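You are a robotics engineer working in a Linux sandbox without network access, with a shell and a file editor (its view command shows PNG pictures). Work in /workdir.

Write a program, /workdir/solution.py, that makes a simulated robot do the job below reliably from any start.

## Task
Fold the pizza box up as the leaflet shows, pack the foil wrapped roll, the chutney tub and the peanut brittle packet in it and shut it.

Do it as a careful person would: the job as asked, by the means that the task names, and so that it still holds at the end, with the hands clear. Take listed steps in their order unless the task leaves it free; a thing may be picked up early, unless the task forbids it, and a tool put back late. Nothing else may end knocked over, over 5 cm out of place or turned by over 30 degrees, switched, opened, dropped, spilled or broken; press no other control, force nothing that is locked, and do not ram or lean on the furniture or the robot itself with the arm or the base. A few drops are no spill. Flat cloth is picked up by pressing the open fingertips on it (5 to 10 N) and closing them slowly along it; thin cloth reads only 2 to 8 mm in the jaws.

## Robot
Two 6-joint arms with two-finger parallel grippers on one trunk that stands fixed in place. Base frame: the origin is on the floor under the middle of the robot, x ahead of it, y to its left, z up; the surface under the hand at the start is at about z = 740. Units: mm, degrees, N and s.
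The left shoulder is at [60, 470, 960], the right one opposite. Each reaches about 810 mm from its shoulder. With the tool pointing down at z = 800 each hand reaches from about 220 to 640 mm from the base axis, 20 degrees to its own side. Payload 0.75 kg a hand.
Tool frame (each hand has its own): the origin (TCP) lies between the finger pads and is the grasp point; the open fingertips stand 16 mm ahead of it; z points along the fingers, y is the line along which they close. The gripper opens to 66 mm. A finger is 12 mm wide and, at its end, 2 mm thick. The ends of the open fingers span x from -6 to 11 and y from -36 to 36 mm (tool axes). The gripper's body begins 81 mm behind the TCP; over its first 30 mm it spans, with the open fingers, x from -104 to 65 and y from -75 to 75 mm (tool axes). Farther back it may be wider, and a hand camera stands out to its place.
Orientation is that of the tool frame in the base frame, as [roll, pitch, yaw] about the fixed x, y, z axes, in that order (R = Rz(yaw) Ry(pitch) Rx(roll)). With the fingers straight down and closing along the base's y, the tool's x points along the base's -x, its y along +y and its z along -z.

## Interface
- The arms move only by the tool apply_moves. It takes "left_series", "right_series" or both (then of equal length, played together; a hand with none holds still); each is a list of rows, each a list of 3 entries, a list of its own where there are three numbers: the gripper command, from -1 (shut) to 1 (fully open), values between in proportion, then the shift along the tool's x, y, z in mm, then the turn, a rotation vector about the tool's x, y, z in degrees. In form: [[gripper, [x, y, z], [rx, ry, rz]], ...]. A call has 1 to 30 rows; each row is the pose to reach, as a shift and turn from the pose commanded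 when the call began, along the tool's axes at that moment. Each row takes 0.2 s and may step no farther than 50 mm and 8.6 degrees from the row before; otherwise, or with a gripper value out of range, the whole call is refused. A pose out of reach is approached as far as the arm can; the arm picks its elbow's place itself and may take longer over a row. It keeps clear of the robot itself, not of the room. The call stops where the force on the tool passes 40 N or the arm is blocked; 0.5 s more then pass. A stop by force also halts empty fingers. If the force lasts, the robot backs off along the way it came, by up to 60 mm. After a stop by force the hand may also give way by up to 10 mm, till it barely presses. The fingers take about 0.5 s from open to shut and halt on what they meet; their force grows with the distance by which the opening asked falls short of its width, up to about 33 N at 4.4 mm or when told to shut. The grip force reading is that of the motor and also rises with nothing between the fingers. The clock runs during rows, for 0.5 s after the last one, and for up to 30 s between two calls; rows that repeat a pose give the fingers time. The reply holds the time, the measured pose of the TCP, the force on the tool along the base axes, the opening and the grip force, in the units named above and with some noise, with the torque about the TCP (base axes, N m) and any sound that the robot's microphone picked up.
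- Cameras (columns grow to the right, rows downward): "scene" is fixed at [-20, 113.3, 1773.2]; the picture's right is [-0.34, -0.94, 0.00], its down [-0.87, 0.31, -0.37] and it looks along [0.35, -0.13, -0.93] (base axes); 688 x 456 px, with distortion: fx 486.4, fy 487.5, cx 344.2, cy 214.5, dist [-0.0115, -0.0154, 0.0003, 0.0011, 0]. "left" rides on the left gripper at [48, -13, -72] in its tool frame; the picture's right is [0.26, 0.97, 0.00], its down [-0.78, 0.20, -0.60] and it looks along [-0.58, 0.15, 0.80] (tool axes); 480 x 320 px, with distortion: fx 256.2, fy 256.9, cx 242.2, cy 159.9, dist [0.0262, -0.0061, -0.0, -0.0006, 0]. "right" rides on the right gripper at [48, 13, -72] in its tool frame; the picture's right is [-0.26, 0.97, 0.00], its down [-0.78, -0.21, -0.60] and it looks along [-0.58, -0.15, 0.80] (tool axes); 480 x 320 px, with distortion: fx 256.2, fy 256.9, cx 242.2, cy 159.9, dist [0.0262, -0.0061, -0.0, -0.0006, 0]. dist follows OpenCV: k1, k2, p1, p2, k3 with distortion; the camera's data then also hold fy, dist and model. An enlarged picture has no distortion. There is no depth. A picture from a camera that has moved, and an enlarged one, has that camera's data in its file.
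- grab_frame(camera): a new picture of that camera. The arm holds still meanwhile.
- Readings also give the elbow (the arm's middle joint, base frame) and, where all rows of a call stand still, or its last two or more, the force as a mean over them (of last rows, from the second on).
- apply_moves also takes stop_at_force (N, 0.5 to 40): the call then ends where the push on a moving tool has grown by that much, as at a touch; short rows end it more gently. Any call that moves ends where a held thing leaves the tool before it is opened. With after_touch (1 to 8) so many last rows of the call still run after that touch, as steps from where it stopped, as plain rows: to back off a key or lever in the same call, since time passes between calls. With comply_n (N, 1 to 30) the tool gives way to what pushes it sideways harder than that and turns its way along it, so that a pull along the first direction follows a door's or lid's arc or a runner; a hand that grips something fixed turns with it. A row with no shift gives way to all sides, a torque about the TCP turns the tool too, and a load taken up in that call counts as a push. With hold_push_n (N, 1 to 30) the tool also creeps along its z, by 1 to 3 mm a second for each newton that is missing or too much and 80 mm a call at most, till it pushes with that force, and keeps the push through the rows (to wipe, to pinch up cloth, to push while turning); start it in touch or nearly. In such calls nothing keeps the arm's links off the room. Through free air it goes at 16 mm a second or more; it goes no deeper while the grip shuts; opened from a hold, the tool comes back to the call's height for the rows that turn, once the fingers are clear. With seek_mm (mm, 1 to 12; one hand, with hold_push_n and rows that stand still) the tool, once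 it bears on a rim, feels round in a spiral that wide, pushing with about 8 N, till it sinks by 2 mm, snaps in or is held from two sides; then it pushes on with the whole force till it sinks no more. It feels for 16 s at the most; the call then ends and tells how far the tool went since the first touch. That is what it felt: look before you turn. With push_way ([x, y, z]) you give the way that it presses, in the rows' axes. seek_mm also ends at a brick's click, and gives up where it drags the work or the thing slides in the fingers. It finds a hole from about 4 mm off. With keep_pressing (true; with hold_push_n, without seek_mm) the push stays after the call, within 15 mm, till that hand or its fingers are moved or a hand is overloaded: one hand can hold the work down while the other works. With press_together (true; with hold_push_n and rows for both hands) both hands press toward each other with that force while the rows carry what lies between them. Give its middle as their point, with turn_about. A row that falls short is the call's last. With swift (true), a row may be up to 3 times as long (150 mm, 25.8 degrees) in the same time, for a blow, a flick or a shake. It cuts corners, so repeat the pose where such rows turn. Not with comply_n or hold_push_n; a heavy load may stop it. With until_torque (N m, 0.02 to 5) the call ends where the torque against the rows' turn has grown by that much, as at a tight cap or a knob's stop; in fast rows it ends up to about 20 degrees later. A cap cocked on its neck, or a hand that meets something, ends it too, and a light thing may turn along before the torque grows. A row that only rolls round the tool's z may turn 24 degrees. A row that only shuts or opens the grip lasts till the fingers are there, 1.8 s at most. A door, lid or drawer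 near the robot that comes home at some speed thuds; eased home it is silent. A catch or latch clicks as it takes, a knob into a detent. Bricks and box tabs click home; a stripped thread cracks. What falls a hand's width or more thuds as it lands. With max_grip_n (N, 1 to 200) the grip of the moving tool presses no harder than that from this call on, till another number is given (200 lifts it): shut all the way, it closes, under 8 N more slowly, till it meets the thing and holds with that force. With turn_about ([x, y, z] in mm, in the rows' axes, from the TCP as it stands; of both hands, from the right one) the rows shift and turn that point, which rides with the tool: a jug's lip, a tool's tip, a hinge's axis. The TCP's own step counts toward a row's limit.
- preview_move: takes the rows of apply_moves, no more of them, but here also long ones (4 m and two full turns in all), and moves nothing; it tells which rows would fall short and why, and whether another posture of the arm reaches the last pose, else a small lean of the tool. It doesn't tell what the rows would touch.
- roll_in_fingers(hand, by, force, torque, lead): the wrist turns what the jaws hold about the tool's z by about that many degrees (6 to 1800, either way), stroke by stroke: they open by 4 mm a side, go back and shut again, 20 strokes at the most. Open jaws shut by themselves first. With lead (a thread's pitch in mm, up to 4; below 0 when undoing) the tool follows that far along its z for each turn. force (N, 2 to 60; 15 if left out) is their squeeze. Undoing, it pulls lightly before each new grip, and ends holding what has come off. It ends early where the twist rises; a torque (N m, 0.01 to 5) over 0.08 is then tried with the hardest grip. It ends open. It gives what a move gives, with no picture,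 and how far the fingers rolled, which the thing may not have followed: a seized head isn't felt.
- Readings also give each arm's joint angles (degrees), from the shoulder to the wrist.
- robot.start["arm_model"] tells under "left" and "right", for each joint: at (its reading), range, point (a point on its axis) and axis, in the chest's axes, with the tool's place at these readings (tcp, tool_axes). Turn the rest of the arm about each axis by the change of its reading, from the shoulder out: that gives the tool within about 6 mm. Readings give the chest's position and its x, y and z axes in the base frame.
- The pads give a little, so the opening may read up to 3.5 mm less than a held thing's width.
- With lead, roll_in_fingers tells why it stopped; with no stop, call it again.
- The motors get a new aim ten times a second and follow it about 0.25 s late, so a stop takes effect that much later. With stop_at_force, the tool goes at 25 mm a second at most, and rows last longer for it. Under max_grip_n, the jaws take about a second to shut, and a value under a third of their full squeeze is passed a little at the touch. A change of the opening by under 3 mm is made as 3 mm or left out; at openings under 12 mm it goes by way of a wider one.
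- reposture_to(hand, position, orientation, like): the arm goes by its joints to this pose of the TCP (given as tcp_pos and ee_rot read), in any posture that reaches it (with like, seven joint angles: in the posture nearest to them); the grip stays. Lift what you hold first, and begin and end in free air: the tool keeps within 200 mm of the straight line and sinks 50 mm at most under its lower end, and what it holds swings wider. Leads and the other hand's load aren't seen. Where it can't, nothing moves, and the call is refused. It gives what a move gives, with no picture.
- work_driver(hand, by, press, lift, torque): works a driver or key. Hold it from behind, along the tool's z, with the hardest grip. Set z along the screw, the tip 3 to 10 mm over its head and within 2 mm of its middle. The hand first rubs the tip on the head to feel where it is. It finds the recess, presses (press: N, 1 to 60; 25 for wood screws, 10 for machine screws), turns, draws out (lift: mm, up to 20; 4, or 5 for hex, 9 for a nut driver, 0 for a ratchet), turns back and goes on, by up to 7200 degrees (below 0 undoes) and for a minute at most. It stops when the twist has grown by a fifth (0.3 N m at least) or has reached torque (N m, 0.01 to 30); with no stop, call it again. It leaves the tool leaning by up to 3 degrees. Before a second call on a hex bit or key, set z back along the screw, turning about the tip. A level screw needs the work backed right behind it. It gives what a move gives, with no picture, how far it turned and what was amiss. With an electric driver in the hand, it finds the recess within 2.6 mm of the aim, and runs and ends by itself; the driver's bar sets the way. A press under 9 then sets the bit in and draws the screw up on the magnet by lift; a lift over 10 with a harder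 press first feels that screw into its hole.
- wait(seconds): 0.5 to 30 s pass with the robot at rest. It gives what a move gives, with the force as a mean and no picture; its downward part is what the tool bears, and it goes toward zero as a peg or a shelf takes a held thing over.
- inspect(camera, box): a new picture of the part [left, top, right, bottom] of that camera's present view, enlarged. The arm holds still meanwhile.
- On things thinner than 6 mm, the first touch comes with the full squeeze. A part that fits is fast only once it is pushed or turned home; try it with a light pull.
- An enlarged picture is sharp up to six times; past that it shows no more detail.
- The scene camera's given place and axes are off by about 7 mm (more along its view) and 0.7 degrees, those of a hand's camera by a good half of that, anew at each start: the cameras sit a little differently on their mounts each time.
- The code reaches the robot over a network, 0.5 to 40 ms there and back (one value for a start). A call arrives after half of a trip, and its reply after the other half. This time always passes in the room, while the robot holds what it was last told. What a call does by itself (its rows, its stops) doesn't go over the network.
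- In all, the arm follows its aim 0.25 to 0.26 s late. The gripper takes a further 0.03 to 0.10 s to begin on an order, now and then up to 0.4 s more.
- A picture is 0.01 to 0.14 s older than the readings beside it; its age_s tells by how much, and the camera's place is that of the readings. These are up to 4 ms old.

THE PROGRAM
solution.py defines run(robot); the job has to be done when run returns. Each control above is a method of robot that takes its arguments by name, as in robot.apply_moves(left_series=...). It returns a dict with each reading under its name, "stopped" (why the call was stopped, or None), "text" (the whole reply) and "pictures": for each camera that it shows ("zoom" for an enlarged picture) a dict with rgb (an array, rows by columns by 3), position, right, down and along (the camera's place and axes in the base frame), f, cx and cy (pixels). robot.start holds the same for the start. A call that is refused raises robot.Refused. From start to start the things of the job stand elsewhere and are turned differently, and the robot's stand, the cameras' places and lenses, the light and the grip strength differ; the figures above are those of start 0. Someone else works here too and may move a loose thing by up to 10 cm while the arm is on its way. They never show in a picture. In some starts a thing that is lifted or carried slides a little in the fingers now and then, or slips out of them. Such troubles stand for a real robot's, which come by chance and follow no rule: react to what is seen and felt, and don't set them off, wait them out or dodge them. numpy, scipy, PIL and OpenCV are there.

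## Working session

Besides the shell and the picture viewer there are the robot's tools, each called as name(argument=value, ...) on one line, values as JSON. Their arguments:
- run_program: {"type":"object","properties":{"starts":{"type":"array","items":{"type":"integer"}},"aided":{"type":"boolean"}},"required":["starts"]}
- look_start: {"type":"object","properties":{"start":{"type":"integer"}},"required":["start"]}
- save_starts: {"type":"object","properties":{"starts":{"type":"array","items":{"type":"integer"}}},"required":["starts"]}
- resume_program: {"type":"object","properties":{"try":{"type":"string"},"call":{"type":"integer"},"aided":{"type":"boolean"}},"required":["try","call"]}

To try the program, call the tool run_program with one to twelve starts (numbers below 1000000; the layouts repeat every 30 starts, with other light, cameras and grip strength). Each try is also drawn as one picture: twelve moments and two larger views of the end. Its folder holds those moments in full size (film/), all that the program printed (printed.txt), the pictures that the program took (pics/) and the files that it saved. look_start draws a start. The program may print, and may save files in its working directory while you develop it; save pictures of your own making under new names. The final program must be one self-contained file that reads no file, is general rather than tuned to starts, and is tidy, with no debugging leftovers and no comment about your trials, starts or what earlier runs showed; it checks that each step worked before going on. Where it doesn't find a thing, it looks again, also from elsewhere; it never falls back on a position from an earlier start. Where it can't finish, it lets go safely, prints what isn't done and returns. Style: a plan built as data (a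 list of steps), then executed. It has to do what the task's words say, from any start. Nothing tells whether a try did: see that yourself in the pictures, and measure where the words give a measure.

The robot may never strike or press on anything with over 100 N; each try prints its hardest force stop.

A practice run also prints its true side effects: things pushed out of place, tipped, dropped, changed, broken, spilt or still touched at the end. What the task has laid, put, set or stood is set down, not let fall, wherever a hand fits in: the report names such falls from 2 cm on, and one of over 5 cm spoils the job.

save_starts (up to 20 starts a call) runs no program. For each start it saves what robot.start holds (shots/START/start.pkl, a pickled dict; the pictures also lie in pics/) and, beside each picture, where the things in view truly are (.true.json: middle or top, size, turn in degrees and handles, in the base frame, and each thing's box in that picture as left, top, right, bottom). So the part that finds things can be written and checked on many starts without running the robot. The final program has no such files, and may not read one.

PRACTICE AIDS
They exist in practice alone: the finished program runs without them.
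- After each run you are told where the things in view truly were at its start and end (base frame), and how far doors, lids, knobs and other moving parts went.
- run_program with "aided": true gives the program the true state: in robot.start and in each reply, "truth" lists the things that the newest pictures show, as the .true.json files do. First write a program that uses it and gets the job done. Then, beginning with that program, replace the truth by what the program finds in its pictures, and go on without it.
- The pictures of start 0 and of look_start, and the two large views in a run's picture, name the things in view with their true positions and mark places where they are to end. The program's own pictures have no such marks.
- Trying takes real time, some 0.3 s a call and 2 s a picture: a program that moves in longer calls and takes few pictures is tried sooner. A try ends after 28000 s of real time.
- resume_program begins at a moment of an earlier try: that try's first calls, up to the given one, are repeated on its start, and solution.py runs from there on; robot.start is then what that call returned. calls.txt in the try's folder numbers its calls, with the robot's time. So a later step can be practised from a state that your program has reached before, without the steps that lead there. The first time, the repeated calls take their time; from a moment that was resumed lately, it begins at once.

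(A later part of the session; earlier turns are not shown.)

```bash
cd /workdir && cat src/d_fold.py
```

```text
# ---------------------------------------------------------------- folding

def polar(angle, radius=1.0):
    """Point on a panel folded by this angle, in its crease's frame."""
    return vec(0, radius * np.cos(np.radians(angle)), radius * np.sin(np.radians(angle)))


def leaning(hand, lean, camera_out=True):
    """Tool axes in the box frame: jaws across the box, the hand leaning to its own side."""
    side = SIDE[hand] * Y
    return aim(-Z - side * np.tan(np.radians(lean)), side if camera_out else -side)


# Gripping a flat panel's edge: by how many degrees the jaws dip toward it, the push down and outward, and the grip.
Pinch = namedtuple("Pinch", "dip down outward grip")
LIGHT, FIRM, DEEP = Pinch(0, 22, 3, 10), Pinch(1.1, 29, 5, 13), Pinch(2, 29, 5, 13)
FIRM_FIRST, LIGHT_FIRST = (FIRM, FIRM, DEEP, LIGHT, FIRM), (LIGHT, LIGHT, LIGHT, FIRM, LIGHT)
# Starting a flat panel: where along its crease, its depth, the side of the hand's camera, how far behind the crease
# the pinning fingertip stands, the hand's lean, its least tilt, the pinches to try, and the angle at which a finger
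# gets under the edge.
Edge = namedtuple("Edge", "hand station length camera stance lean tilt pinches enough")
EDGES = {
    "near side": Edge("right", 0, 50.5, -Y, 9, 0, 18, LIGHT_FIRST, 10),
    "far side": Edge("right", -50, 50.5, -Y, 9, 0, 18, FIRM_FIRST, 10),
    "inner": Edge("left", 0, 47.7, -X, 2, -25, 38, LIGHT_FIRST, 14),
    "near wing": Edge("right", -240, 42.6, -Y, 9, 0, 18, FIRM_FIRST, 11),
    "far wing": Edge("right", -240, 42.6, -Y, 9, 0, 18, FIRM_FIRST, 11),
    "flap": Edge("right", 0, 43, -X, 9, 0, 18, FIRM_FIRST, 12),
}
# Folding it over: how the left hand pins the box (spot, lean, opening), where and with which tool axes the right one
# pushes, to what angle and how hard, and the angle to which the card then springs back.
Fold = namedtuple("Fold", "pin station axes end force rest")
FOLDS = {
    "near side": Fold(((15, 45), 45, 60), -15, leaning("right", 35), 146, 16, 83),
    "far side": Fold(((-15, 45), 45, 60), -15, leaning("right", 35), 146, 16, 83),
    "near wing": Fold(((15, -190), 40, 44), -252, leaning("right", 35), 158, 8, 89),
    "far wing": Fold(((-15, -190), 40, 44), -252, leaning("right", 35), 158, 8, 89),
    "flap": Fold(((0, -185), 40, 44), 0, spin(X, 30) @ DOWN, 104, 4, 60),
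}
LEVEL = -2.4      # tilt of the jaws at which the outer fingertip is just off the table


class Folder(Body):
    """Strokes of the fingers on the box, at the pose and the crease angles that it is believed to have."""

    def crease(self, name, station):
        """Frame at a point of a crease: x along it, y out to the unfolded panel's edge, z the way the panel rises."""
        parent, point, axis, _ = PANELS[name]
        local = pose(vec(*point, CARD / 2) + station * np.abs(axis), np.c_[axis, np.cross(Z, axis), Z])
        return self.belief.box @ panel_poses(self.belief.angles)[parent] @ local

    def raised(self, hand, *shift):
        """Waypoint shifted from the hand's goal along the box's axes, as far as that is within reach."""
        return To(self.drawn_in(hand, pose(self.belief.box[:3, :3] @ shift) @ self.goal(hand)))

    def drawn_back(self, hand, distance):
        return To(self.drawn_in(hand, self.goal(hand) @ pose(-distance * Z)))

    def pin(self, hand, spot, lean, opening=60.0, force=24.0, twist=0.0):
        """Press the box onto the table with both fingertips."""
        R, B = spin(Z, twist) @ leaning(hand, lean, lean > 42), self.belief.box
        self.reach(hand, To(B @ finger(R, vec(*spot, 14)), opening))
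        self.go(hand, To(B @ finger(R, vec(*spot, 6))), To(push=-force * Z), pace=6)
        tips(self, hand, 'pin')

    def unpin(self, hand):
        self.go(hand, To(push=FREE), self.raised(hand, 0, 0, 10), pace=8)
        self.go(hand, self.raised(hand, 0, 0, 80))

    def drag(self, hand, target):
        """Slide the box over the table under the fingertips. It follows their turn only while it slides, so they
        go in small circles of the same sense on the way."""
        def suits(twist):
            on_floor = finger(spin(Z, twist) @ leaning(hand, 20, False), vec(*spot, 0))
            return self.can(hand, *[blend(B, target, t) @ on_floor for t in (0, 0.5, 1)])

        B = self.belief.box
        spot = np.clip(305 - B[0, 3], 0, 45), 0
        self.pin(hand, spot, 20, JAW, 16, next(filter(suits, (0, 20, -20, 40, -40)), 0))
        held, (far, turn) = inv(B) @ self.goal(hand), gap(B, target)
        there = apply(target @ inv(B) @ self.tool(hand), TIP)
        circles, sense = round(max(0, turn / 2 - far / 100)), np.copysign(1, (inv(B) @ target)[1, 0]) * Z
        way = [pose(spin(sense, 360 * circles * t) @ X * min(18, 72 * circles * min(t, 1 - t)))
               @ blend(B, target, t) @ held for t in np.linspace(0, 1, 12 * circles + 2)]
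        wiping = dict(pace=10, hold_push_n=7, push_way=(-self.goal(hand)[2, :3]).tolist())
        self.go(hand, *[To()] * 4, *map(To, way), To(), **wiping)
        for _ in range(5):
            tips(self, hand, 'dragged')
            miss = (there - apply(self.tool(hand), TIP)) * (1, 1, 0)
            if np.linalg.norm(miss) < 3:
                break
            self.go(hand, To(pose(miss) @ self.goal(hand)), To(), **wiping)
        self.arms[hand].rough = True
        self.unpin(hand)
        self.belief.put(target)

    def slide_by_front(self, hand, target):
        """Take the box by its finished front wall and slide it to a pose."""
        B, grip = self.belief.box, finger(DOWN, vec(0, 83.2, 30))
        self.reach(hand, To(B @ grip, 34), 20)
        self.settle(hand)
        self.go(hand, To(jaw=0), To(), To())
        if self.width(hand) < 4:
            raise Trouble("the fingers missed the front wall")
        self.go(hand, To(target @ grip), To(), pace=12)
        self.go(hand, To(jaw=34), To(), To(), To(target @ pose(60 * Z) @ grip))
        self.belief.put(target)

    def lift_edge(self, name, pinch):
        """Pin the card behind a crease with one fingertip, grip the flat panel's edge with the other and tilt the
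        hand, so that the edge stays raised."""
        hand, station, length, camera, stance, lean, least, *_ = EDGES[name]
        rest, F = max(0.0, self.belief.angles[name]), self.crease(name, station)
        side, outward = np.sign(F[:3, 0] @ camera), F[:3, 1]
        R = spin(Y, -side * lean) @ aim(-Z, side * X)

        def at(tilt, jaw, height=0.0):
            return F @ finger(spin(X, tilt) @ R, vec(0, -stance, height + CARD / 2), jaw, -np.sign(R[1, 1]))

        def span(tilt):
            rise = np.sin(np.radians(rest - LEVEL)) + stance / length * np.sin(np.radians(tilt - LEVEL))
            return length * np.sqrt(1 - rise ** 2) + stance * np.cos(np.radians(tilt))

        def slant():
            across = self.tool(hand)[:3, 1]
            return np.degrees(np.arcsin(across[2] * np.sign(across @ outward)))

        def stage(tilt, squeeze=7.0):
            jaw = span(tilt) + slack
            return To(at(tilt, jaw), min(jaw - squeeze, JAW))

        level = wanted = LEVEL - pinch.dip * (rest < 4)
        slack, snug = 0.0, span(level)
        wide = min(JAW, snug + 7)
        self.reach(hand, To(at(level, wide, 8), wide), pinch.grip)
        self.settle(hand)
        self.go(hand, To(at(level, wide)), To(push=-7 * Z), pace=6)
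        self.go(hand, To(at(level, snug), snug), To(), To(push=-pinch.down * Z - pinch.outward * outward), pace=6)
        for _ in range(3):
            if abs(slant() - wanted) < 0.35:
                break
            level -= slant() - wanted
            self.go(hand, To(at(level, snug)))
        self.go(hand, stage(level, 10), To(), To())
        tips(self, hand, f'grip {snug:.1f}')
        slack = np.clip(self.width(hand) - snug, -5, 2)
        top = max(least, np.interp(rest, (0, 5, 12), (18, 27, 36)))
        self.go(hand, stage(top / 2), stage(top), *[To()] * 5, pace=8)
        tips(self, hand, f'{top:.0f} {span(top) + slack:.1f}')
        self.go(hand, stage(top / 2), stage(top / 2, -5), To(push=FREE), pace=10)
        self.go(hand, self.raised(hand, 0, 0, 10), self.raised(hand, 0, 0, 75))

    def press_over(self, hand, name):
        """Fold a raised panel past upright with one finger and let the crease set."""
        (_, station, R, end, force, _), length = FOLDS[name], EDGES[name].length
        F = self.crease(name, station)
        R = spin(X, -4) @ F[:3, :3].T @ self.belief.box[:3, :3] @ R
        outer, start = np.sign(R[1, 1]), self.belief.angles[name]
        lowest, face = 0.5 + 5 * abs(R[2, 0]), min(90, np.degrees(np.arctan2(-R[2, 2], -R[1, 2])))

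        def at(angle, out=0.0, up=0.0):
            edge, jaw = polar(angle, length), np.interp(angle, (50, 90), (JAW, 36))
            tip = polar(angle, length - 11)
            if angle < face:
                tip = edge - polar(face, np.clip((edge[2] - lowest) / polar(face)[2], 0, 11))
            tip += polar(angle - 90, CARD / 2) + out * Y + polar(face, up)
            push = np.interp(angle, (40, 70), (-7, 0)) * Y
            push += polar(angle + 90, np.interp(angle, (40, end - 20, end), (0, min(5, force), force)))
            return To(F @ finger(R, tip, jaw, outer), jaw, F[:3, :3] @ push * (out == 0))

        self.reach(hand, at(start, 7, 50))
        self.go(hand, at(start, 7, 8))
        self.settle(hand)
        self.go(hand, at(start, 7), at(start), To(), pace=4)
        tips(self, hand, 'start')
        self.go(hand, *[at(angle) for angle in np.arange(end, start, -6)[::-1]], pace=8)
        self.dwell()
        tips(self, hand, 'over')
        free = min(80, FOLDS[name].rest)
        self.go(hand, *[at(angle) for angle in np.linspace(end, free, 5)], at(free, 6, 45), pace=14)

    def fold_ear(self, hand, s):
        """The outer finger turns an ear in, low down; the inner one takes over and the jaws pinch it to its wall."""
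        e, B, R = SIDE[hand], self.belief.box, leaning(hand, 25)
        root = apply(panel_poses(self.belief.angles)[SIDES[s] + " side"], (s * 94, e * 83.2, CARD / 2))

        def at(outer, inner, out, up=0.0):
            return To(B @ finger(R, root + vec(-s * (outer + inner) / 2, e * out, up)), inner - outer)

        self.reach(hand, at(-15, 35, 33))
        self.go(hand, at(10, 60, 34), at(25, 75, 26), at(31, 78, 12), at(29, 78, -6), at(19, 34, -6), pace=7)
        self.go(hand, at(18, 33, 12), at(-22, 33, 12), pace=4)
        tips(self, hand, 'swap')
        self.go(hand, at(-23, 38, -8), at(-22, 35, -28), at(-3, 25, -30), pace=7)
        self.dwell()
        tips(self, hand, 'pinch')
        self.go(hand, at(-20, 44, -25), at(-20, 44, 8), at(-20, 44, 8, 60), pace=14)

    def across_front(self, outer, tilt, jaw=JAW, push=FREE):
        """Waypoint with the jaws across the front wall: the outer fingertip at this y and z, the hand leaning out."""
        B = self.belief.box
        return To(B @ finger(spin(X, -tilt) @ DOWN, vec(25, *outer), jaw, 1), jaw, B[:3, :3] @ push)

    def on_front(self, angle, radius, jaw=JAW, force=0.0):
        point = vec(0, 86.5, CARD / 2) + polar(angle, radius) + polar(angle - 90, CARD / 2)
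        return self.across_front(point[1:], 45, jaw, polar(angle + 90, force))

    def loosen_front(self, hand):
        """Lift the front wall by the raised edge of its inner wall, so that it stays off the table."""
        def at(y, z):
            return self.across_front((y, z), 30)

        def bent(front, inner):
            return at(*apply(panel_poses(dict(front=front, top=10, inner=inner))["inner"], (0, 184, 0))[1:])

        self.reach(hand, at(202, 14))
        self.settle(hand)
        self.go(hand, at(202, 5), at(181, 5), at(178, 20), bent(15, 30), bent(30, 42), bent(42, 46), pace=6)
        self.dwell()
        tips(self, hand, 'lifted')
        self.go(hand, bent(25, 35), bent(10, 22), at(205, 35), pace=10)

    def curl_inner(self, hand):
        """Fold the inner wall far over the front wall, which the other hand holds down."""
        B, R = self.belief.box, leaning(hand, 40)

        def at(y, z, push=FREE):
            return To(B @ finger(R, vec(0, y, z)), JAW, B[:3, :3] @ push)

        def bent(angle):
            off = CARD / 2 + 4.5 * abs(polar(angle - 140)[2])
            point = vec(0, 144.2, 2.8) + polar(angle, 38) + polar(angle - 90, off)
            return at(*point[1:], polar(angle + 90, np.interp(angle, (30, 150), (1, 4))))

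        self.reach(hand, at(206, 15))
        self.settle(hand)
        self.go(hand, at(206, 6), at(186, 6), pace=6)
        tips(self, hand, 'under')
        self.go(hand, *map(bent, range(26, 157, 10)), pace=6)
        self.dwell()
        tips(self, hand, 'curl')
        self.go(hand, *map(bent, (130, 105, 80)), at(175, 60), pace=10)

    def raise_front(self, hand):
        """Wedge a finger under the front wall and stand it up against the ears."""
        at = self.across_front
        self.reach(hand, at((158, 12), 45))
        self.settle(hand)
        self.go(hand, at((158, 3), 45), at((156, 2), 45, push=-4 * Z), at((132, 2), 45, push=-4 * Z), pace=5)
        tips(self, hand, 'under')
        self.go(hand, *[self.on_front(angle, 40, force=4) for angle in (20, 45, 65, 92)], pace=6)
        self.dwell(4)
        tips(self, hand, 'up')
        self.go(hand, self.on_front(65, 42), self.on_front(35, 48), pace=10)
        self.go(hand, self.raised(hand, 0, 40, 50))

    def hold_sides(self, hand):
        """Lay the fingers on the back ears and press: that stands both side walls upright and pins the box."""
        R, B = leaning(hand, 55, False), self.belief.box
        self.reach(hand, To(B @ finger(R, vec(0, -60, 62)), JAW))
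        self.settle(hand)
        self.go(hand, To(B @ finger(R, vec(0, -60, 45))), To(push=-12 * Z), pace=5)
        self.go(hand, To(jaw=58), To(jaw=52), To(jaw=46), To(push=-20 * Z), pace=5)
        tips(self, hand, 'hold')

    def roll_front(self, hand):
        """One finger holds the front wall upright; the other turns the inner wall down over the ears."""
        def spanning(top, inner, height, down):
            outer = vec(0, 87.9, height)
            across = outer - apply(panel_poses(dict(front=90, top=top, inner=inner))["inner"], (0, 181, 0))
            tilt = np.degrees(np.arctan2(-across[2], across[1]))
            return self.across_front(outer[1:], tilt, np.linalg.norm(across), vec(0, -3, -down))

        start = self.on_front(35, 48)
        self.reach(hand, start._replace(pose=pose((0, 40, 50)) @ start.pose), 200)
        self.go(hand, start, pace=15)
        self.go(hand, self.on_front(55, 47), self.on_front(72, 43, force=2), self.on_front(90, 38, force=3),
                self.on_front(90, 38, jaw=48, force=3), pace=5)
        tips(self, hand, 'up')
        for stage in ((3, 85, 36, 0), (5, 102, 33, 1), (8, 120, 29, 3), (12, 138, 24, 5), (25, 140, 20, 6)):
            self.go(hand, spanning(*stage), pace=5)
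            tips(self, hand, stage)
        self.go(hand, self.across_front((87.9, 18), 0, 12, -6 * Z), To(self.across_front((87.9, 18), 0, 9).pose, 0),
                To(), To())
        self.dwell(4)
        tips(self, hand, 'shut')

    def bear_on_rim(self, hand, goal, most):
        """Press down harder step by step until the force passes `most`, then lift the fingers.
        Tells whether they have stayed on the rim."""
        for force in range(18, 40, 5):
            self.go(hand, To(goal, push=-force * Z), *[To()] * 5, pace=4)
            tips(self, hand, force)
            slipped = apply(self.tool(hand), TIP)[2] < TABLE + 46
            if slipped or np.linalg.norm(self.reply[hand + "_contact_force"]) > most:
                break
        self.dwell(4)
        tips(self, hand, 'pressed')
        self.go(hand, To(push=FREE), self.drawn_back(hand, 16), pace=8)
        return not slipped

    def ease_grip(self, hand, play):
        """Keep the shut jaws snug on what they hold, but without squeezing it. The gripper leaves out small changes;
        if it ignores the force limit, it is opened by `play` mm instead."""
        self.go(hand, To(), To(), To(), max_grip_n=3)
        if self.reply[hand + "_grip_force"] > 10:
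            self.go(hand, To(jaw=self.width(hand) + play), To(), To(), To(), max_grip_n=200)
        tips(self, hand, 'eased')

    def press_rim(self, hand):
        """Press the rim of the double wall, which the other hand spans, until both tabs have clicked."""
        B, R = self.belief.box, aim(vec(0.45, 0.2, -1), -Y)

        def at(y, z, force=0.0):
            return To(B @ finger(R, vec(-55, y, z)), 0, -force * Z)

        self.go(hand, To(B @ finger(R, vec(-66, 10, 110)), 0, FREE, True), To(at(83, 64).pose @ pose(-18 * Z)))
        for y, play in ((83.5, 2.0), (85.5, 2.5), (82.0, 2.2), (85.0, 1.8)):
            self.go(hand, at(y, 64), pace=6)
            self.settle(hand)
            self.go(hand, at(y, 57), at(y, 56, 10), pace=4)
            tips(self, hand, 'touch')
            self.ease_grip(OTHER[hand], play)
            self.bear_on_rim(hand, at(y, 54).pose, 32)
            if self.has_clicked():
                break
            self.go(OTHER[hand], To(jaw=0), To(), To(), max_grip_n=200)
        self.go(hand, self.drawn_back(hand, 25), self.raised(hand, -10, -90, 25))

    def has_clicked(self):
        return self.heard.count("click") >= 2

    def seat_rim(self, hand):
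        """Press the finished front wall's rim down with a fingertip over each tab."""
        def at(z):
            return self.belief.box @ finger(leaning(hand, -14), vec(0, 83.5, z))

        self.reach(hand, To(at(66), JAW))
        self.settle(hand)
        self.go(hand, To(at(57)), To(at(56), push=-10 * Z), pace=4)
        seated = self.bear_on_rim(hand, at(54), 27)
        self.go(hand, self.raised(hand, 0, 0, 50))
        return seated

    def hold_rim(self, hand):
        """Lay the fingers on the front wall's rim and press."""
        R, B = leaning(hand, 55, False), self.belief.box
        self.reach(hand, To(B @ finger(R, vec(0, 76, 66)), 56))
        self.settle(hand)
        self.go(hand, To(B @ finger(R, vec(0, 76, 56))), To(push=-20 * Z), pace=5)
        tips(self, hand, 'rim')

    def lift_lid(self, hand):
        """Take the flat lid by a wing and swing it up with the back wall, so that it stays off the table."""
        B, grip = self.belief.box, finger(leaning(hand, 40, False), vec(-77, -222, 27))

        def at(angle):
            return To(B @ panel_poses(dict(back=angle))["lid"] @ grip)

        self.reach(hand, To(B @ grip @ pose(-55 * Z), 26))
        self.go(hand, at(0))
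        self.settle(hand)
        self.go(hand, To(jaw=0), To(), To())
        tips(self, hand, 'wing')
        self.go(hand, *[at(angle) for angle in np.linspace(0, 60, 7)], pace=12)
        self.dwell()
        tips(self, hand, 'up')
        self.go(hand, at(45), at(30), To(jaw=26), To(), To(), pace=12)
        self.go(hand, self.drawn_back(hand, 55))

    def on_lid(self, hand, back, lid, station=-283.0, off=3.0):
        """Waypoint with both fingertips on the outside of the lid."""
        B, T = self.belief.box, panel_poses(dict(back=back, lid=lid))["lid"]
        R = leaning(hand, np.interp(back + lid, (20, 60), (50, 60)), False)
        return To(B @ finger(R, apply(T, (0, station, -off))), 50)

    def push_lid(self, hand, stages):
        """Get behind the open lid and push it through these stages of back wall angle, lid angle and station."""
        back, lid = self.belief.angles["back"], self.belief.angles["lid"]
        self.reach(hand, self.on_lid(hand, back, lid, -355, 0 if back + lid < 40 else 40))
        self.go(hand, self.on_lid(hand, back, lid, -335, 22), self.on_lid(hand, back, lid, off=22), pace=12)
        ahead = [stage for stage in stages if stage[0] + stage[1] > back + lid + 10]
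        self.go(hand, *[self.on_lid(hand, *stage) for stage in ahead], pace=10)
        tips(self, hand, 'pushed')

    def tucking(self, lid, flap, down=28.0, above=0.0):
        """Waypoint with one fingertip on the lid and the other on its flap."""
        B, poses = self.belief.box, panel_poses(dict(back=90, lid=lid, flap=flap))
        front = apply(poses["flap"], (0, -300 - down, 0))
        across = front - apply(poses["lid"], (0, -270, 0))
        R, jaw = spin(X, np.degrees(np.arctan2(across[2], across[1]))) @ DOWN, np.linalg.norm(across)
        return To(B @ finger(R, front + above * Z, jaw, 1), jaw)

    def tuck_flap(self):
        """The left hand takes the lowered lid over and tucks its flap in while the right one backs the box."""
        B, flap, R = self.belief.box, self.belief.angles["flap"], leaning("right", 50, False)
        self.go("left", self.tucking(64, flap, above=40)._replace(by_joints=True), self.tucking(64, flap, above=8),
                max_grip_n=20)
        self.go("left", self.tucking(68, flap), pace=6)
        tips(self, 'left', 'take')
        self.go("right", self.raised("right", 0, -90, 10), To(B @ finger(R, vec(0, -115, 44)), 50))
        self.go("right", To(B @ finger(R, vec(0, -91, 44))), pace=6)
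        self.go("left", self.tucking(70, 75), self.tucking(71, 92), pace=5)
        for flap in (120, 132, 142):
            for stage in ((72, flap), (76, flap - 3, 26), (80, flap - 10, 22)):
                self.go("left", self.tucking(*stage), pace=5)
                tips(self, 'left', stage)
            if self.miss("left")[2] < 5:
                break
        else:
            raise Trouble("the flap catches on the front wall")
        self.go("left", To(B @ finger(DOWN, vec(0, 35, 76), 50, -1), 50), To(B @ finger(DOWN, vec(0, 35, 56), 50, -1)),
                To(push=-8 * Z), pace=5)
        self.dwell()
        tips(self, 'left', 'press')
        self.go("right", self.raised("right", 0, -60, 20))
        self.unpin("left")
```

```bash
cd /workdir && sed -n 1,300p src/e_job.py
```

```text
# ---------------------------------------------------------------- the job

# Where the box may lie for a piece of work, so that the hands reach it and clear the robot's plate: the least, best
# and most x of its middle line at the station worked on, and the same for the y of its floor.
Berth = namedtuple("Berth", "station x y")
BERTHS = {
    "inner": Berth(0, (345, 375, 382), (-88, -77, -62)),
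    "near side": Berth(0, (367, 377, 394), (-110, -77, -55)),
    "far side": Berth(-30, (325, 372, 388), (-110, -74, -62)),
    "ears": Berth(0, (352, 366, 380), (-88, -72, -50)),
    "front": Berth(60, (355, 367, 379), (-86, -72, -58)),
    "near wing": Berth(-245, (366, 375, 387), (50, 61, 78)),
    "far wing": Berth(-245, (325, 368, 388), (42, 56, 75)),
    "flap": Berth(-245, (335, 370, 388), (42, 52, 78)),
    "lid": Berth(-220, (360, 371, 388), (32, 42, 55)),
}
PARKED = 182.0      # items beyond this y are out of the way
GENTLE = 5          # N of grip on the food
SPACES = {ROLL: (0, -40, 0), TUB: (36, 24, 0), PACKET: (-35, 24, 90)}      # x, y and turn in the box
SEARCH = (400, 130), (400, 330), (270, 250), (530, 230), (280, 40), (520, 20), (400, -90)
TRAY = {"near side": 89.5, "far side": 89.5, "front": 89.5, "top": 90, "inner": 90,
        "near front ear": 90, "far front ear": 90}
LID_UP = (35, 0), (50, 0), (70, 4), (88, 10)
LID_DOWN = (90, 25, -270), (90, 40, -250), (90, 52, -232), (90, 64, -218)


def footprint(item, where, ends=0.0, sides=0.0):
    length, breadth = item.size[0] / 2 + ends, item.size[1] / 2 + sides
    return apply(where, [(length, breadth, 0), (-length, breadth, 0), (-length, -breadth, 0), (length, -breadth, 0)])


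def turned(where, turns):
    return [where @ pose(R=spin(Z, turn)) for turn in turns]


def holds(most_lean):
    """Tool poses, in an item's frame, with the jaws across it; the plainest first."""
    ways = product((0, 15, -15, 30, -30, 40, -40), (0, 12, -12, 20, -20))
    for lean, tilt in sorted(ways, key=lambda way: abs(way[0]) + 2 * abs(way[1])):
        if abs(lean) <= most_lean:
            R = spin(Y, lean) @ spin(X, tilt) @ DOWN
            yield finger(R, vec(0, 0, 13 + abs(tilt) / 3 + abs(lean) / 20) + 7 * R[:, 2])


def clearance(tool, opening, obstacles):
    """The least gap between these points and the wedge that the fingers span."""
    x, y, z = apply(inv(tool), obstacles).T
    back = TIP[2] - z
    gaps = abs(x - TIP[0]) - 5 - 0.36 * back, abs(y) - opening / 2 - 2 - 0.31 * back, -back
    return np.max(gaps, axis=0).min(initial=99)


# How to move an item: its pose, the hold on it, the opening with which the fingers come down, and its new pose.
Way = namedtuple("Way", "where hold opening target")
Held = namedtuple("Held", "taken_at width")


class Worker(Folder):
    """The steps. Each makes one attempt, begins and ends with the hands at rest, and tells whether it worked."""

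    def __init__(self, robot):
        super().__init__(robot)
        self.locked, self.held, self.astray, self.last_seen = False, None, set(), {}
        self.outcomes, self.leeway = [], np.zeros(3)

    def angle(self, crease):
        return self.belief.angles[crease]

    def foresee(self, *outcomes):
        """Note what the next stroke may make of the creases, the likeliest first: angles, or angles with spreads."""
        self.outcomes = outcomes

    def look(self, close=None, shift=6):
        """Find the box anew, and tell from the foreseen outcomes the one that has come about.
        close: a hand and the y, in the box, at which its camera is to look too."""
        belief, views = self.belief, []
        belief.loosen(shift, shift / 3)
        if close:
            hand, y = close
            R = belief.box[:3, :3] @ leaning(hand, 10)
            views = [view for view in [self.view_from(hand, apply(belief.box, (0, y, 25)), R, 260)] if view]
            self.rest(hand)
        before = belief.x, belief.P
        for wide in (False, True):
            scene = self.picture("scene") if wide else self.enlarged(belief.outline(), 15 + shift)
            results = []
            for rank, guess in enumerate(self.outcomes or [{}]):
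                belief.x, belief.P = before[0].copy(), before[1].copy()
                for crease, angle in guess.items():
                    belief.expect(crease, *np.r_[angle, 8][:2])
                belief.find_box(scene, range(-45, 46, 3) if wide else range(-shift // 6 * 3, shift // 2 + 1, 3))
                fits = [belief.see_box(view, 10) for view in [scene] + views]
                results.append((np.mean(fits) - 0.01 * rank, fits, belief.x, belief.P))
            _, fits, belief.x, belief.P = max(results, key=lambda result: result[0])
            looked(self, [scene] + views, before, self.outcomes, results)
            if fits[0] > 0.5:
                self.outcomes = []
                return
        raise Trouble("the box is not in sight")

    def find_blank(self):
        self.rest(*HANDS)
        self.overview = self.picture("scene")
        self.belief.put(pose((370, -100, TABLE)))
        if self.belief.find_box(self.overview, range(-180, 180, 3)) < 0.45:
            return False
        self.leaflet = leaflet_points(self.overview, self.belief.eye(self.overview))
        self.look(shift=12)
        return True

    def calibrate(self, views):
        """Look at the blank with both hands' cameras, which tells the errors of the arms and of all cameras."""
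        good = dict.fromkeys(HANDS, 0)
        for hand, y in (("left", 120), ("right", -140)):
            s = SIDE[hand]
            for turn, lean in views:
                R = spin(X, -s * lean) @ spin(Z, -s * turn) @ DOWN
                view = self.view_from(hand, np.maximum(apply(self.belief.box, (0, y, 0)), (330, -400, 0)), R)
                if view:
                    fingers = self.belief.see_fingers(view, self.mounts[hand])
                    before = self.belief.x.copy(), self.belief.P.copy()
                    fit = self.belief.see_box(view, 30)
                    calibrated(self, view, before, fit, fingers)
                    if fit < GOOD_FIT:
                        self.belief.x, self.belief.P = before
                    good[hand] += min(fit, fingers) >= GOOD_FIT
            self.rest(hand)
        self.look()
        self.leaflet = leaflet_points(self.overview, self.belief.eye(self.overview))
        return min(good.values()) >= 2

    # ------------------------------------------------------------ items

    def survey(self):
        """A fresh picture of the whole table, and the items seen in it."""
        view = self.overview = self.picture("scene")
        found = {item: spot(item, view, self.belief.eye(view)) for item in ITEMS}
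        return {item: where for item, where in found.items() if where is not None}

    def search(self, item):
        """Look for an item with the hand's camera: where it was last, where something like it shows, then all over."""
        glimpse = spot(item, self.overview, self.belief.eye(self.overview), roughly=True)
        likely = [where for where in (self.last_seen.get(item), glimpse) if where is not None]
        for i, place in enumerate(likely + [pose((x, y, TABLE)) for x, y in SEARCH]):
            view = self.view_from("left", place[:3, 3], spin(X, -10) @ spin(Z, -30) @ DOWN, 320)
            where = view and spot(item, view, self.belief.eye(view))
            if view and where is None and i < len(likely):
                where = spot(item, view, self.belief.eye(view), True, place)
            spotted(self, item, view, place, where)
            if where is not None:
                self.rest("left")
                self.last_seen[item] = where
                return where
        raise Trouble(f"the {item.name} is not in sight")

    def locate(self, item):
        """Where an item is, and where the others are that the scene camera shows."""
        found = self.survey()
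        self.last_seen.update(found)
        return found.pop(item) if item in found else self.search(item), found

    def obstacles(self, others):
        """Points along the raised edges of the box and the upper edges of the other items."""
        edges = apply(self.belief.box, placed_edges(panel_poses(self.belief.angles))[0])
        tops = [footprint(item, pose(item.size[2] * Z) @ where) for item, where in others.items()]
        return np.vstack([edges[edges[:, 2] > TABLE + 15]]
                         + [np.linspace(a, b, 24) for top in tops for a, b in zip(top, np.roll(top, 1, 0))])

    def way_to_carry(self, item, where, others, targets, most_lean):
        """The plainest way, with room for the fingers, for the left hand to take an item to one of the targets."""
        obstacles, breadth = self.obstacles(others), item.size[1]
        takes = product(holds(most_lean), (min(JAW, breadth + 22), breadth + 10),
                        turned(where, range(0, 360, 30 if item is TUB else 180)))
        for hold, opening, option in sorted(takes, key=lambda t: -min(4, clearance(t[2] @ t[0], t[1], obstacles))):
            if self.can("left", option @ hold, pose(70 * Z) @ option @ hold):
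                for target in targets:
                    if (gap(option, target)[1] < 110 and clearance(target @ hold, breadth + 6, obstacles) > 0
                            and self.can("left", *[blend(option, target, t) @ hold for t in (0, 0.5, 1)])):
                        return Way(option, hold, opening, target)
        return None

    def look_at(self, item, where, hold):
        """The item's pose as the hand's camera sees it from just above the hold, turned as little as may be."""
        held = (where @ hold)[:3, :3]
        steep = spin(held[:, 1], 15) @ aim(-Z, held[:, 0])
        for R, distance, roughly in ((held, 200, False), (spin(Z, 15) @ steep, 250, False), (steep, 220, True)):
            view = self.view_from("left", where[:3, 3] + 15 * Z, R, distance)
            seen = view and spot(item, view, self.belief.eye(view), roughly, where)
            spotted(self, item, view, where, seen)
            if seen is not None:
                options = [pose(seen[:3, 3], where[:3, :3])] if item is TUB else turned(seen, (0, 180))
                return min(options, key=lambda option: gap(option, where)[1])
        raise Trouble(f"the {item.name} is not where it was")

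    def perch(self, item, where):
        """The pose of an item that may have come to rest on something: where the lines of sight to it cross."""
        views = [self.view_from("left", where[:3, 3] + 30 * Z, spin(Z, turn) @ DOWN, 260) for turn in (-30, -120)]
        self.rest("left")
        lines = []
        for view in filter(None, views + [self.overview]):
            eye = self.belief.eye(view)
            seen = spot(item, view, eye, roughly=True, near=where)
            spotted(self, item, view, where, seen)
            if seen is not None:
                slope = (seen - eye)[:2, 3] / (eye[2, 3] - TABLE - item.level)
                lines.append(np.c_[np.eye(2), slope, seen[:2, 3]])
        if len(lines) < 2:
            return where
        lines = np.vstack(lines)
        x, y, rise = np.linalg.lstsq(lines[:, :3], lines[:, 3], rcond=None)[0]
        note('perch', round(x), round(y), round(rise))
        return pose((x, y, TABLE + rise - 5), where[:3, :3]) if rise > 15 else where

    def route(self, start, target):
        """Poses for an item on its way: low, but over the box's walls where it comes near them."""
        stops = [blend(start, pose((start - target)[2, 3] * Z) @ target, share) for share in np.linspace(0, 1, 9)]
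        near = [self.locked and gap(stop, self.belief.box)[0] < 185 for stop in stops]
        return [pose((68 if any(near[max(0, i - 1):i + 2]) else 32) * Z) @ stop for i, stop in enumerate(stops)]

    def carry(self, item, way):
        """Take an item and set it down at its target."""
        seen, hold = self.look_at(item, way.where, way.hold), way.hold
        if gap(seen, way.where)[0] > 25:
            raise Trouble(f"the {item.name} has been moved")
        self.go("left", To(pose(60 * Z) @ seen @ hold, way.opening), To(seen @ hold @ pose(-25 * Z)), max_grip_n=GENTLE)
        self.settle("left")
        self.go("left", To(seen @ hold), To(), pace=8)
        tips(self, 'left', 'lowered')
        if self.miss("left")[2] > 7:
            raise Trouble(f"a finger has landed on something beside the {item.name}")
        self.settle("left", 2)
        self.astray.add(item)
        self.go("left", To(jaw=0), To(), To())
        tips(self, 'left', 'took')
        if not item.size[2] - 6 < self.width("left") < item.size[1] + 5:
            raise Trouble(f"the fingers missed the {item.name}")
        self.held = Held(seen @ hold, self.width("left"))
        path = [To(stop @ hold) for stop in self.route(seen, way.target)]
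        self.go("left", *path, To(pose(12 * Z) @ way.target @ hold), pace=20, carrying=True)
        self.settle("left", 2, carrying=True)
        self.set_down(way.target @ hold)
        self.astray.discard(item)
        self.last_seen[item] = pose((*way.target[:2, 3], TABLE), way.target[:3, :3])
        self.rest("left")

    def set_down(self, goal):
        self.go("left", To(pose(-1 * Z) @ goal), To(), pace=4, carrying=True)
        tips(self, 'left', 'down')
        if not self.is_holding():
            raise Trouble("what was carried has slipped from the fingers")
        self.go("left", To(jaw=self.held.width + 10), To(), To(), To())
        self.held = None
        self.go("left", self.drawn_back("left", 25), pace=10)
        self.go("left", self.raised("left", 0, 0, 50))

    def is_holding(self):
        return self.width("left") > self.held.width - 8

    def parking_places(self, item, where, others):
        """Free places beside the working place, with room for fingers beside every item; the nearest first."""
        step, view = 4.0, self.overview
        free = is_table(*view.from_above(self.belief.eye(view), TABLE, step)).astype(np.uint8)
        taken = [(footprint(other, place, 0, 14), 0) for other, place in others.items()]
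        for corners, is_free in [(footprint(item, where, 16, 16), 1)] + taken:
            cv2.fillConvexPoly(free, cells(corners, step).round().astype(np.int32), is_free)
        found = []
        for room in (30, 18):
            for turn in range(0, 90 if item is TUB else 180, 45):
                lying = pose(R=spin(Z, turn))
                corners = footprint(item, lying, room if item is TUB else 10, room)[:, 1::-1] / step + 25
                stencil = cv2.fillConvexPoly(np.zeros((51, 51), np.uint8), corners.round().astype(np.int32), 1)
                points = places(cv2.erode(free, stencil, borderValue=0), step)
                points = points[(points[:, 1] + footprint(item, lying)[:, 1].min() > PARKED + 6) & (points[:, 0] > 270)
                                & (np.linalg.norm(points - self.chains["left"].points[1][:2], axis=1) < 550)]
                if len(points):
                    costs = np.linalg.norm(points - where[:2, 3], axis=1) + 10 * (30 - room)
                    found.append((costs.min(), *points[costs.argmin()], turn))
        return [place for _, x, y, turn in sorted(found)
                for place in turned(pose((x, y, TABLE)), range(turn, turn + 360, 90 if item is TUB else 180))]

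    def park(self, item, where, others):
        way = self.way_to_carry(item, where, others, self.parking_places(item, where, others), 40)
        if way is None:
            raise Trouble(f"there is no way to put the {item.name} aside")
        self.carry(item, way)

    def clear_away(self, item):
        """See to it that an item lies outside the working place."""
        for last in (False, True):
            where, others = self.locate(item)
            corners = footprint(item, where)
            if corners[:, 1].min() > PARKED - 6 * last or corners[:, 0].min() > 545:
                return True
            if not last:
                self.park(item, where, others)
        return False

    def is_packed(self, item, where):
```

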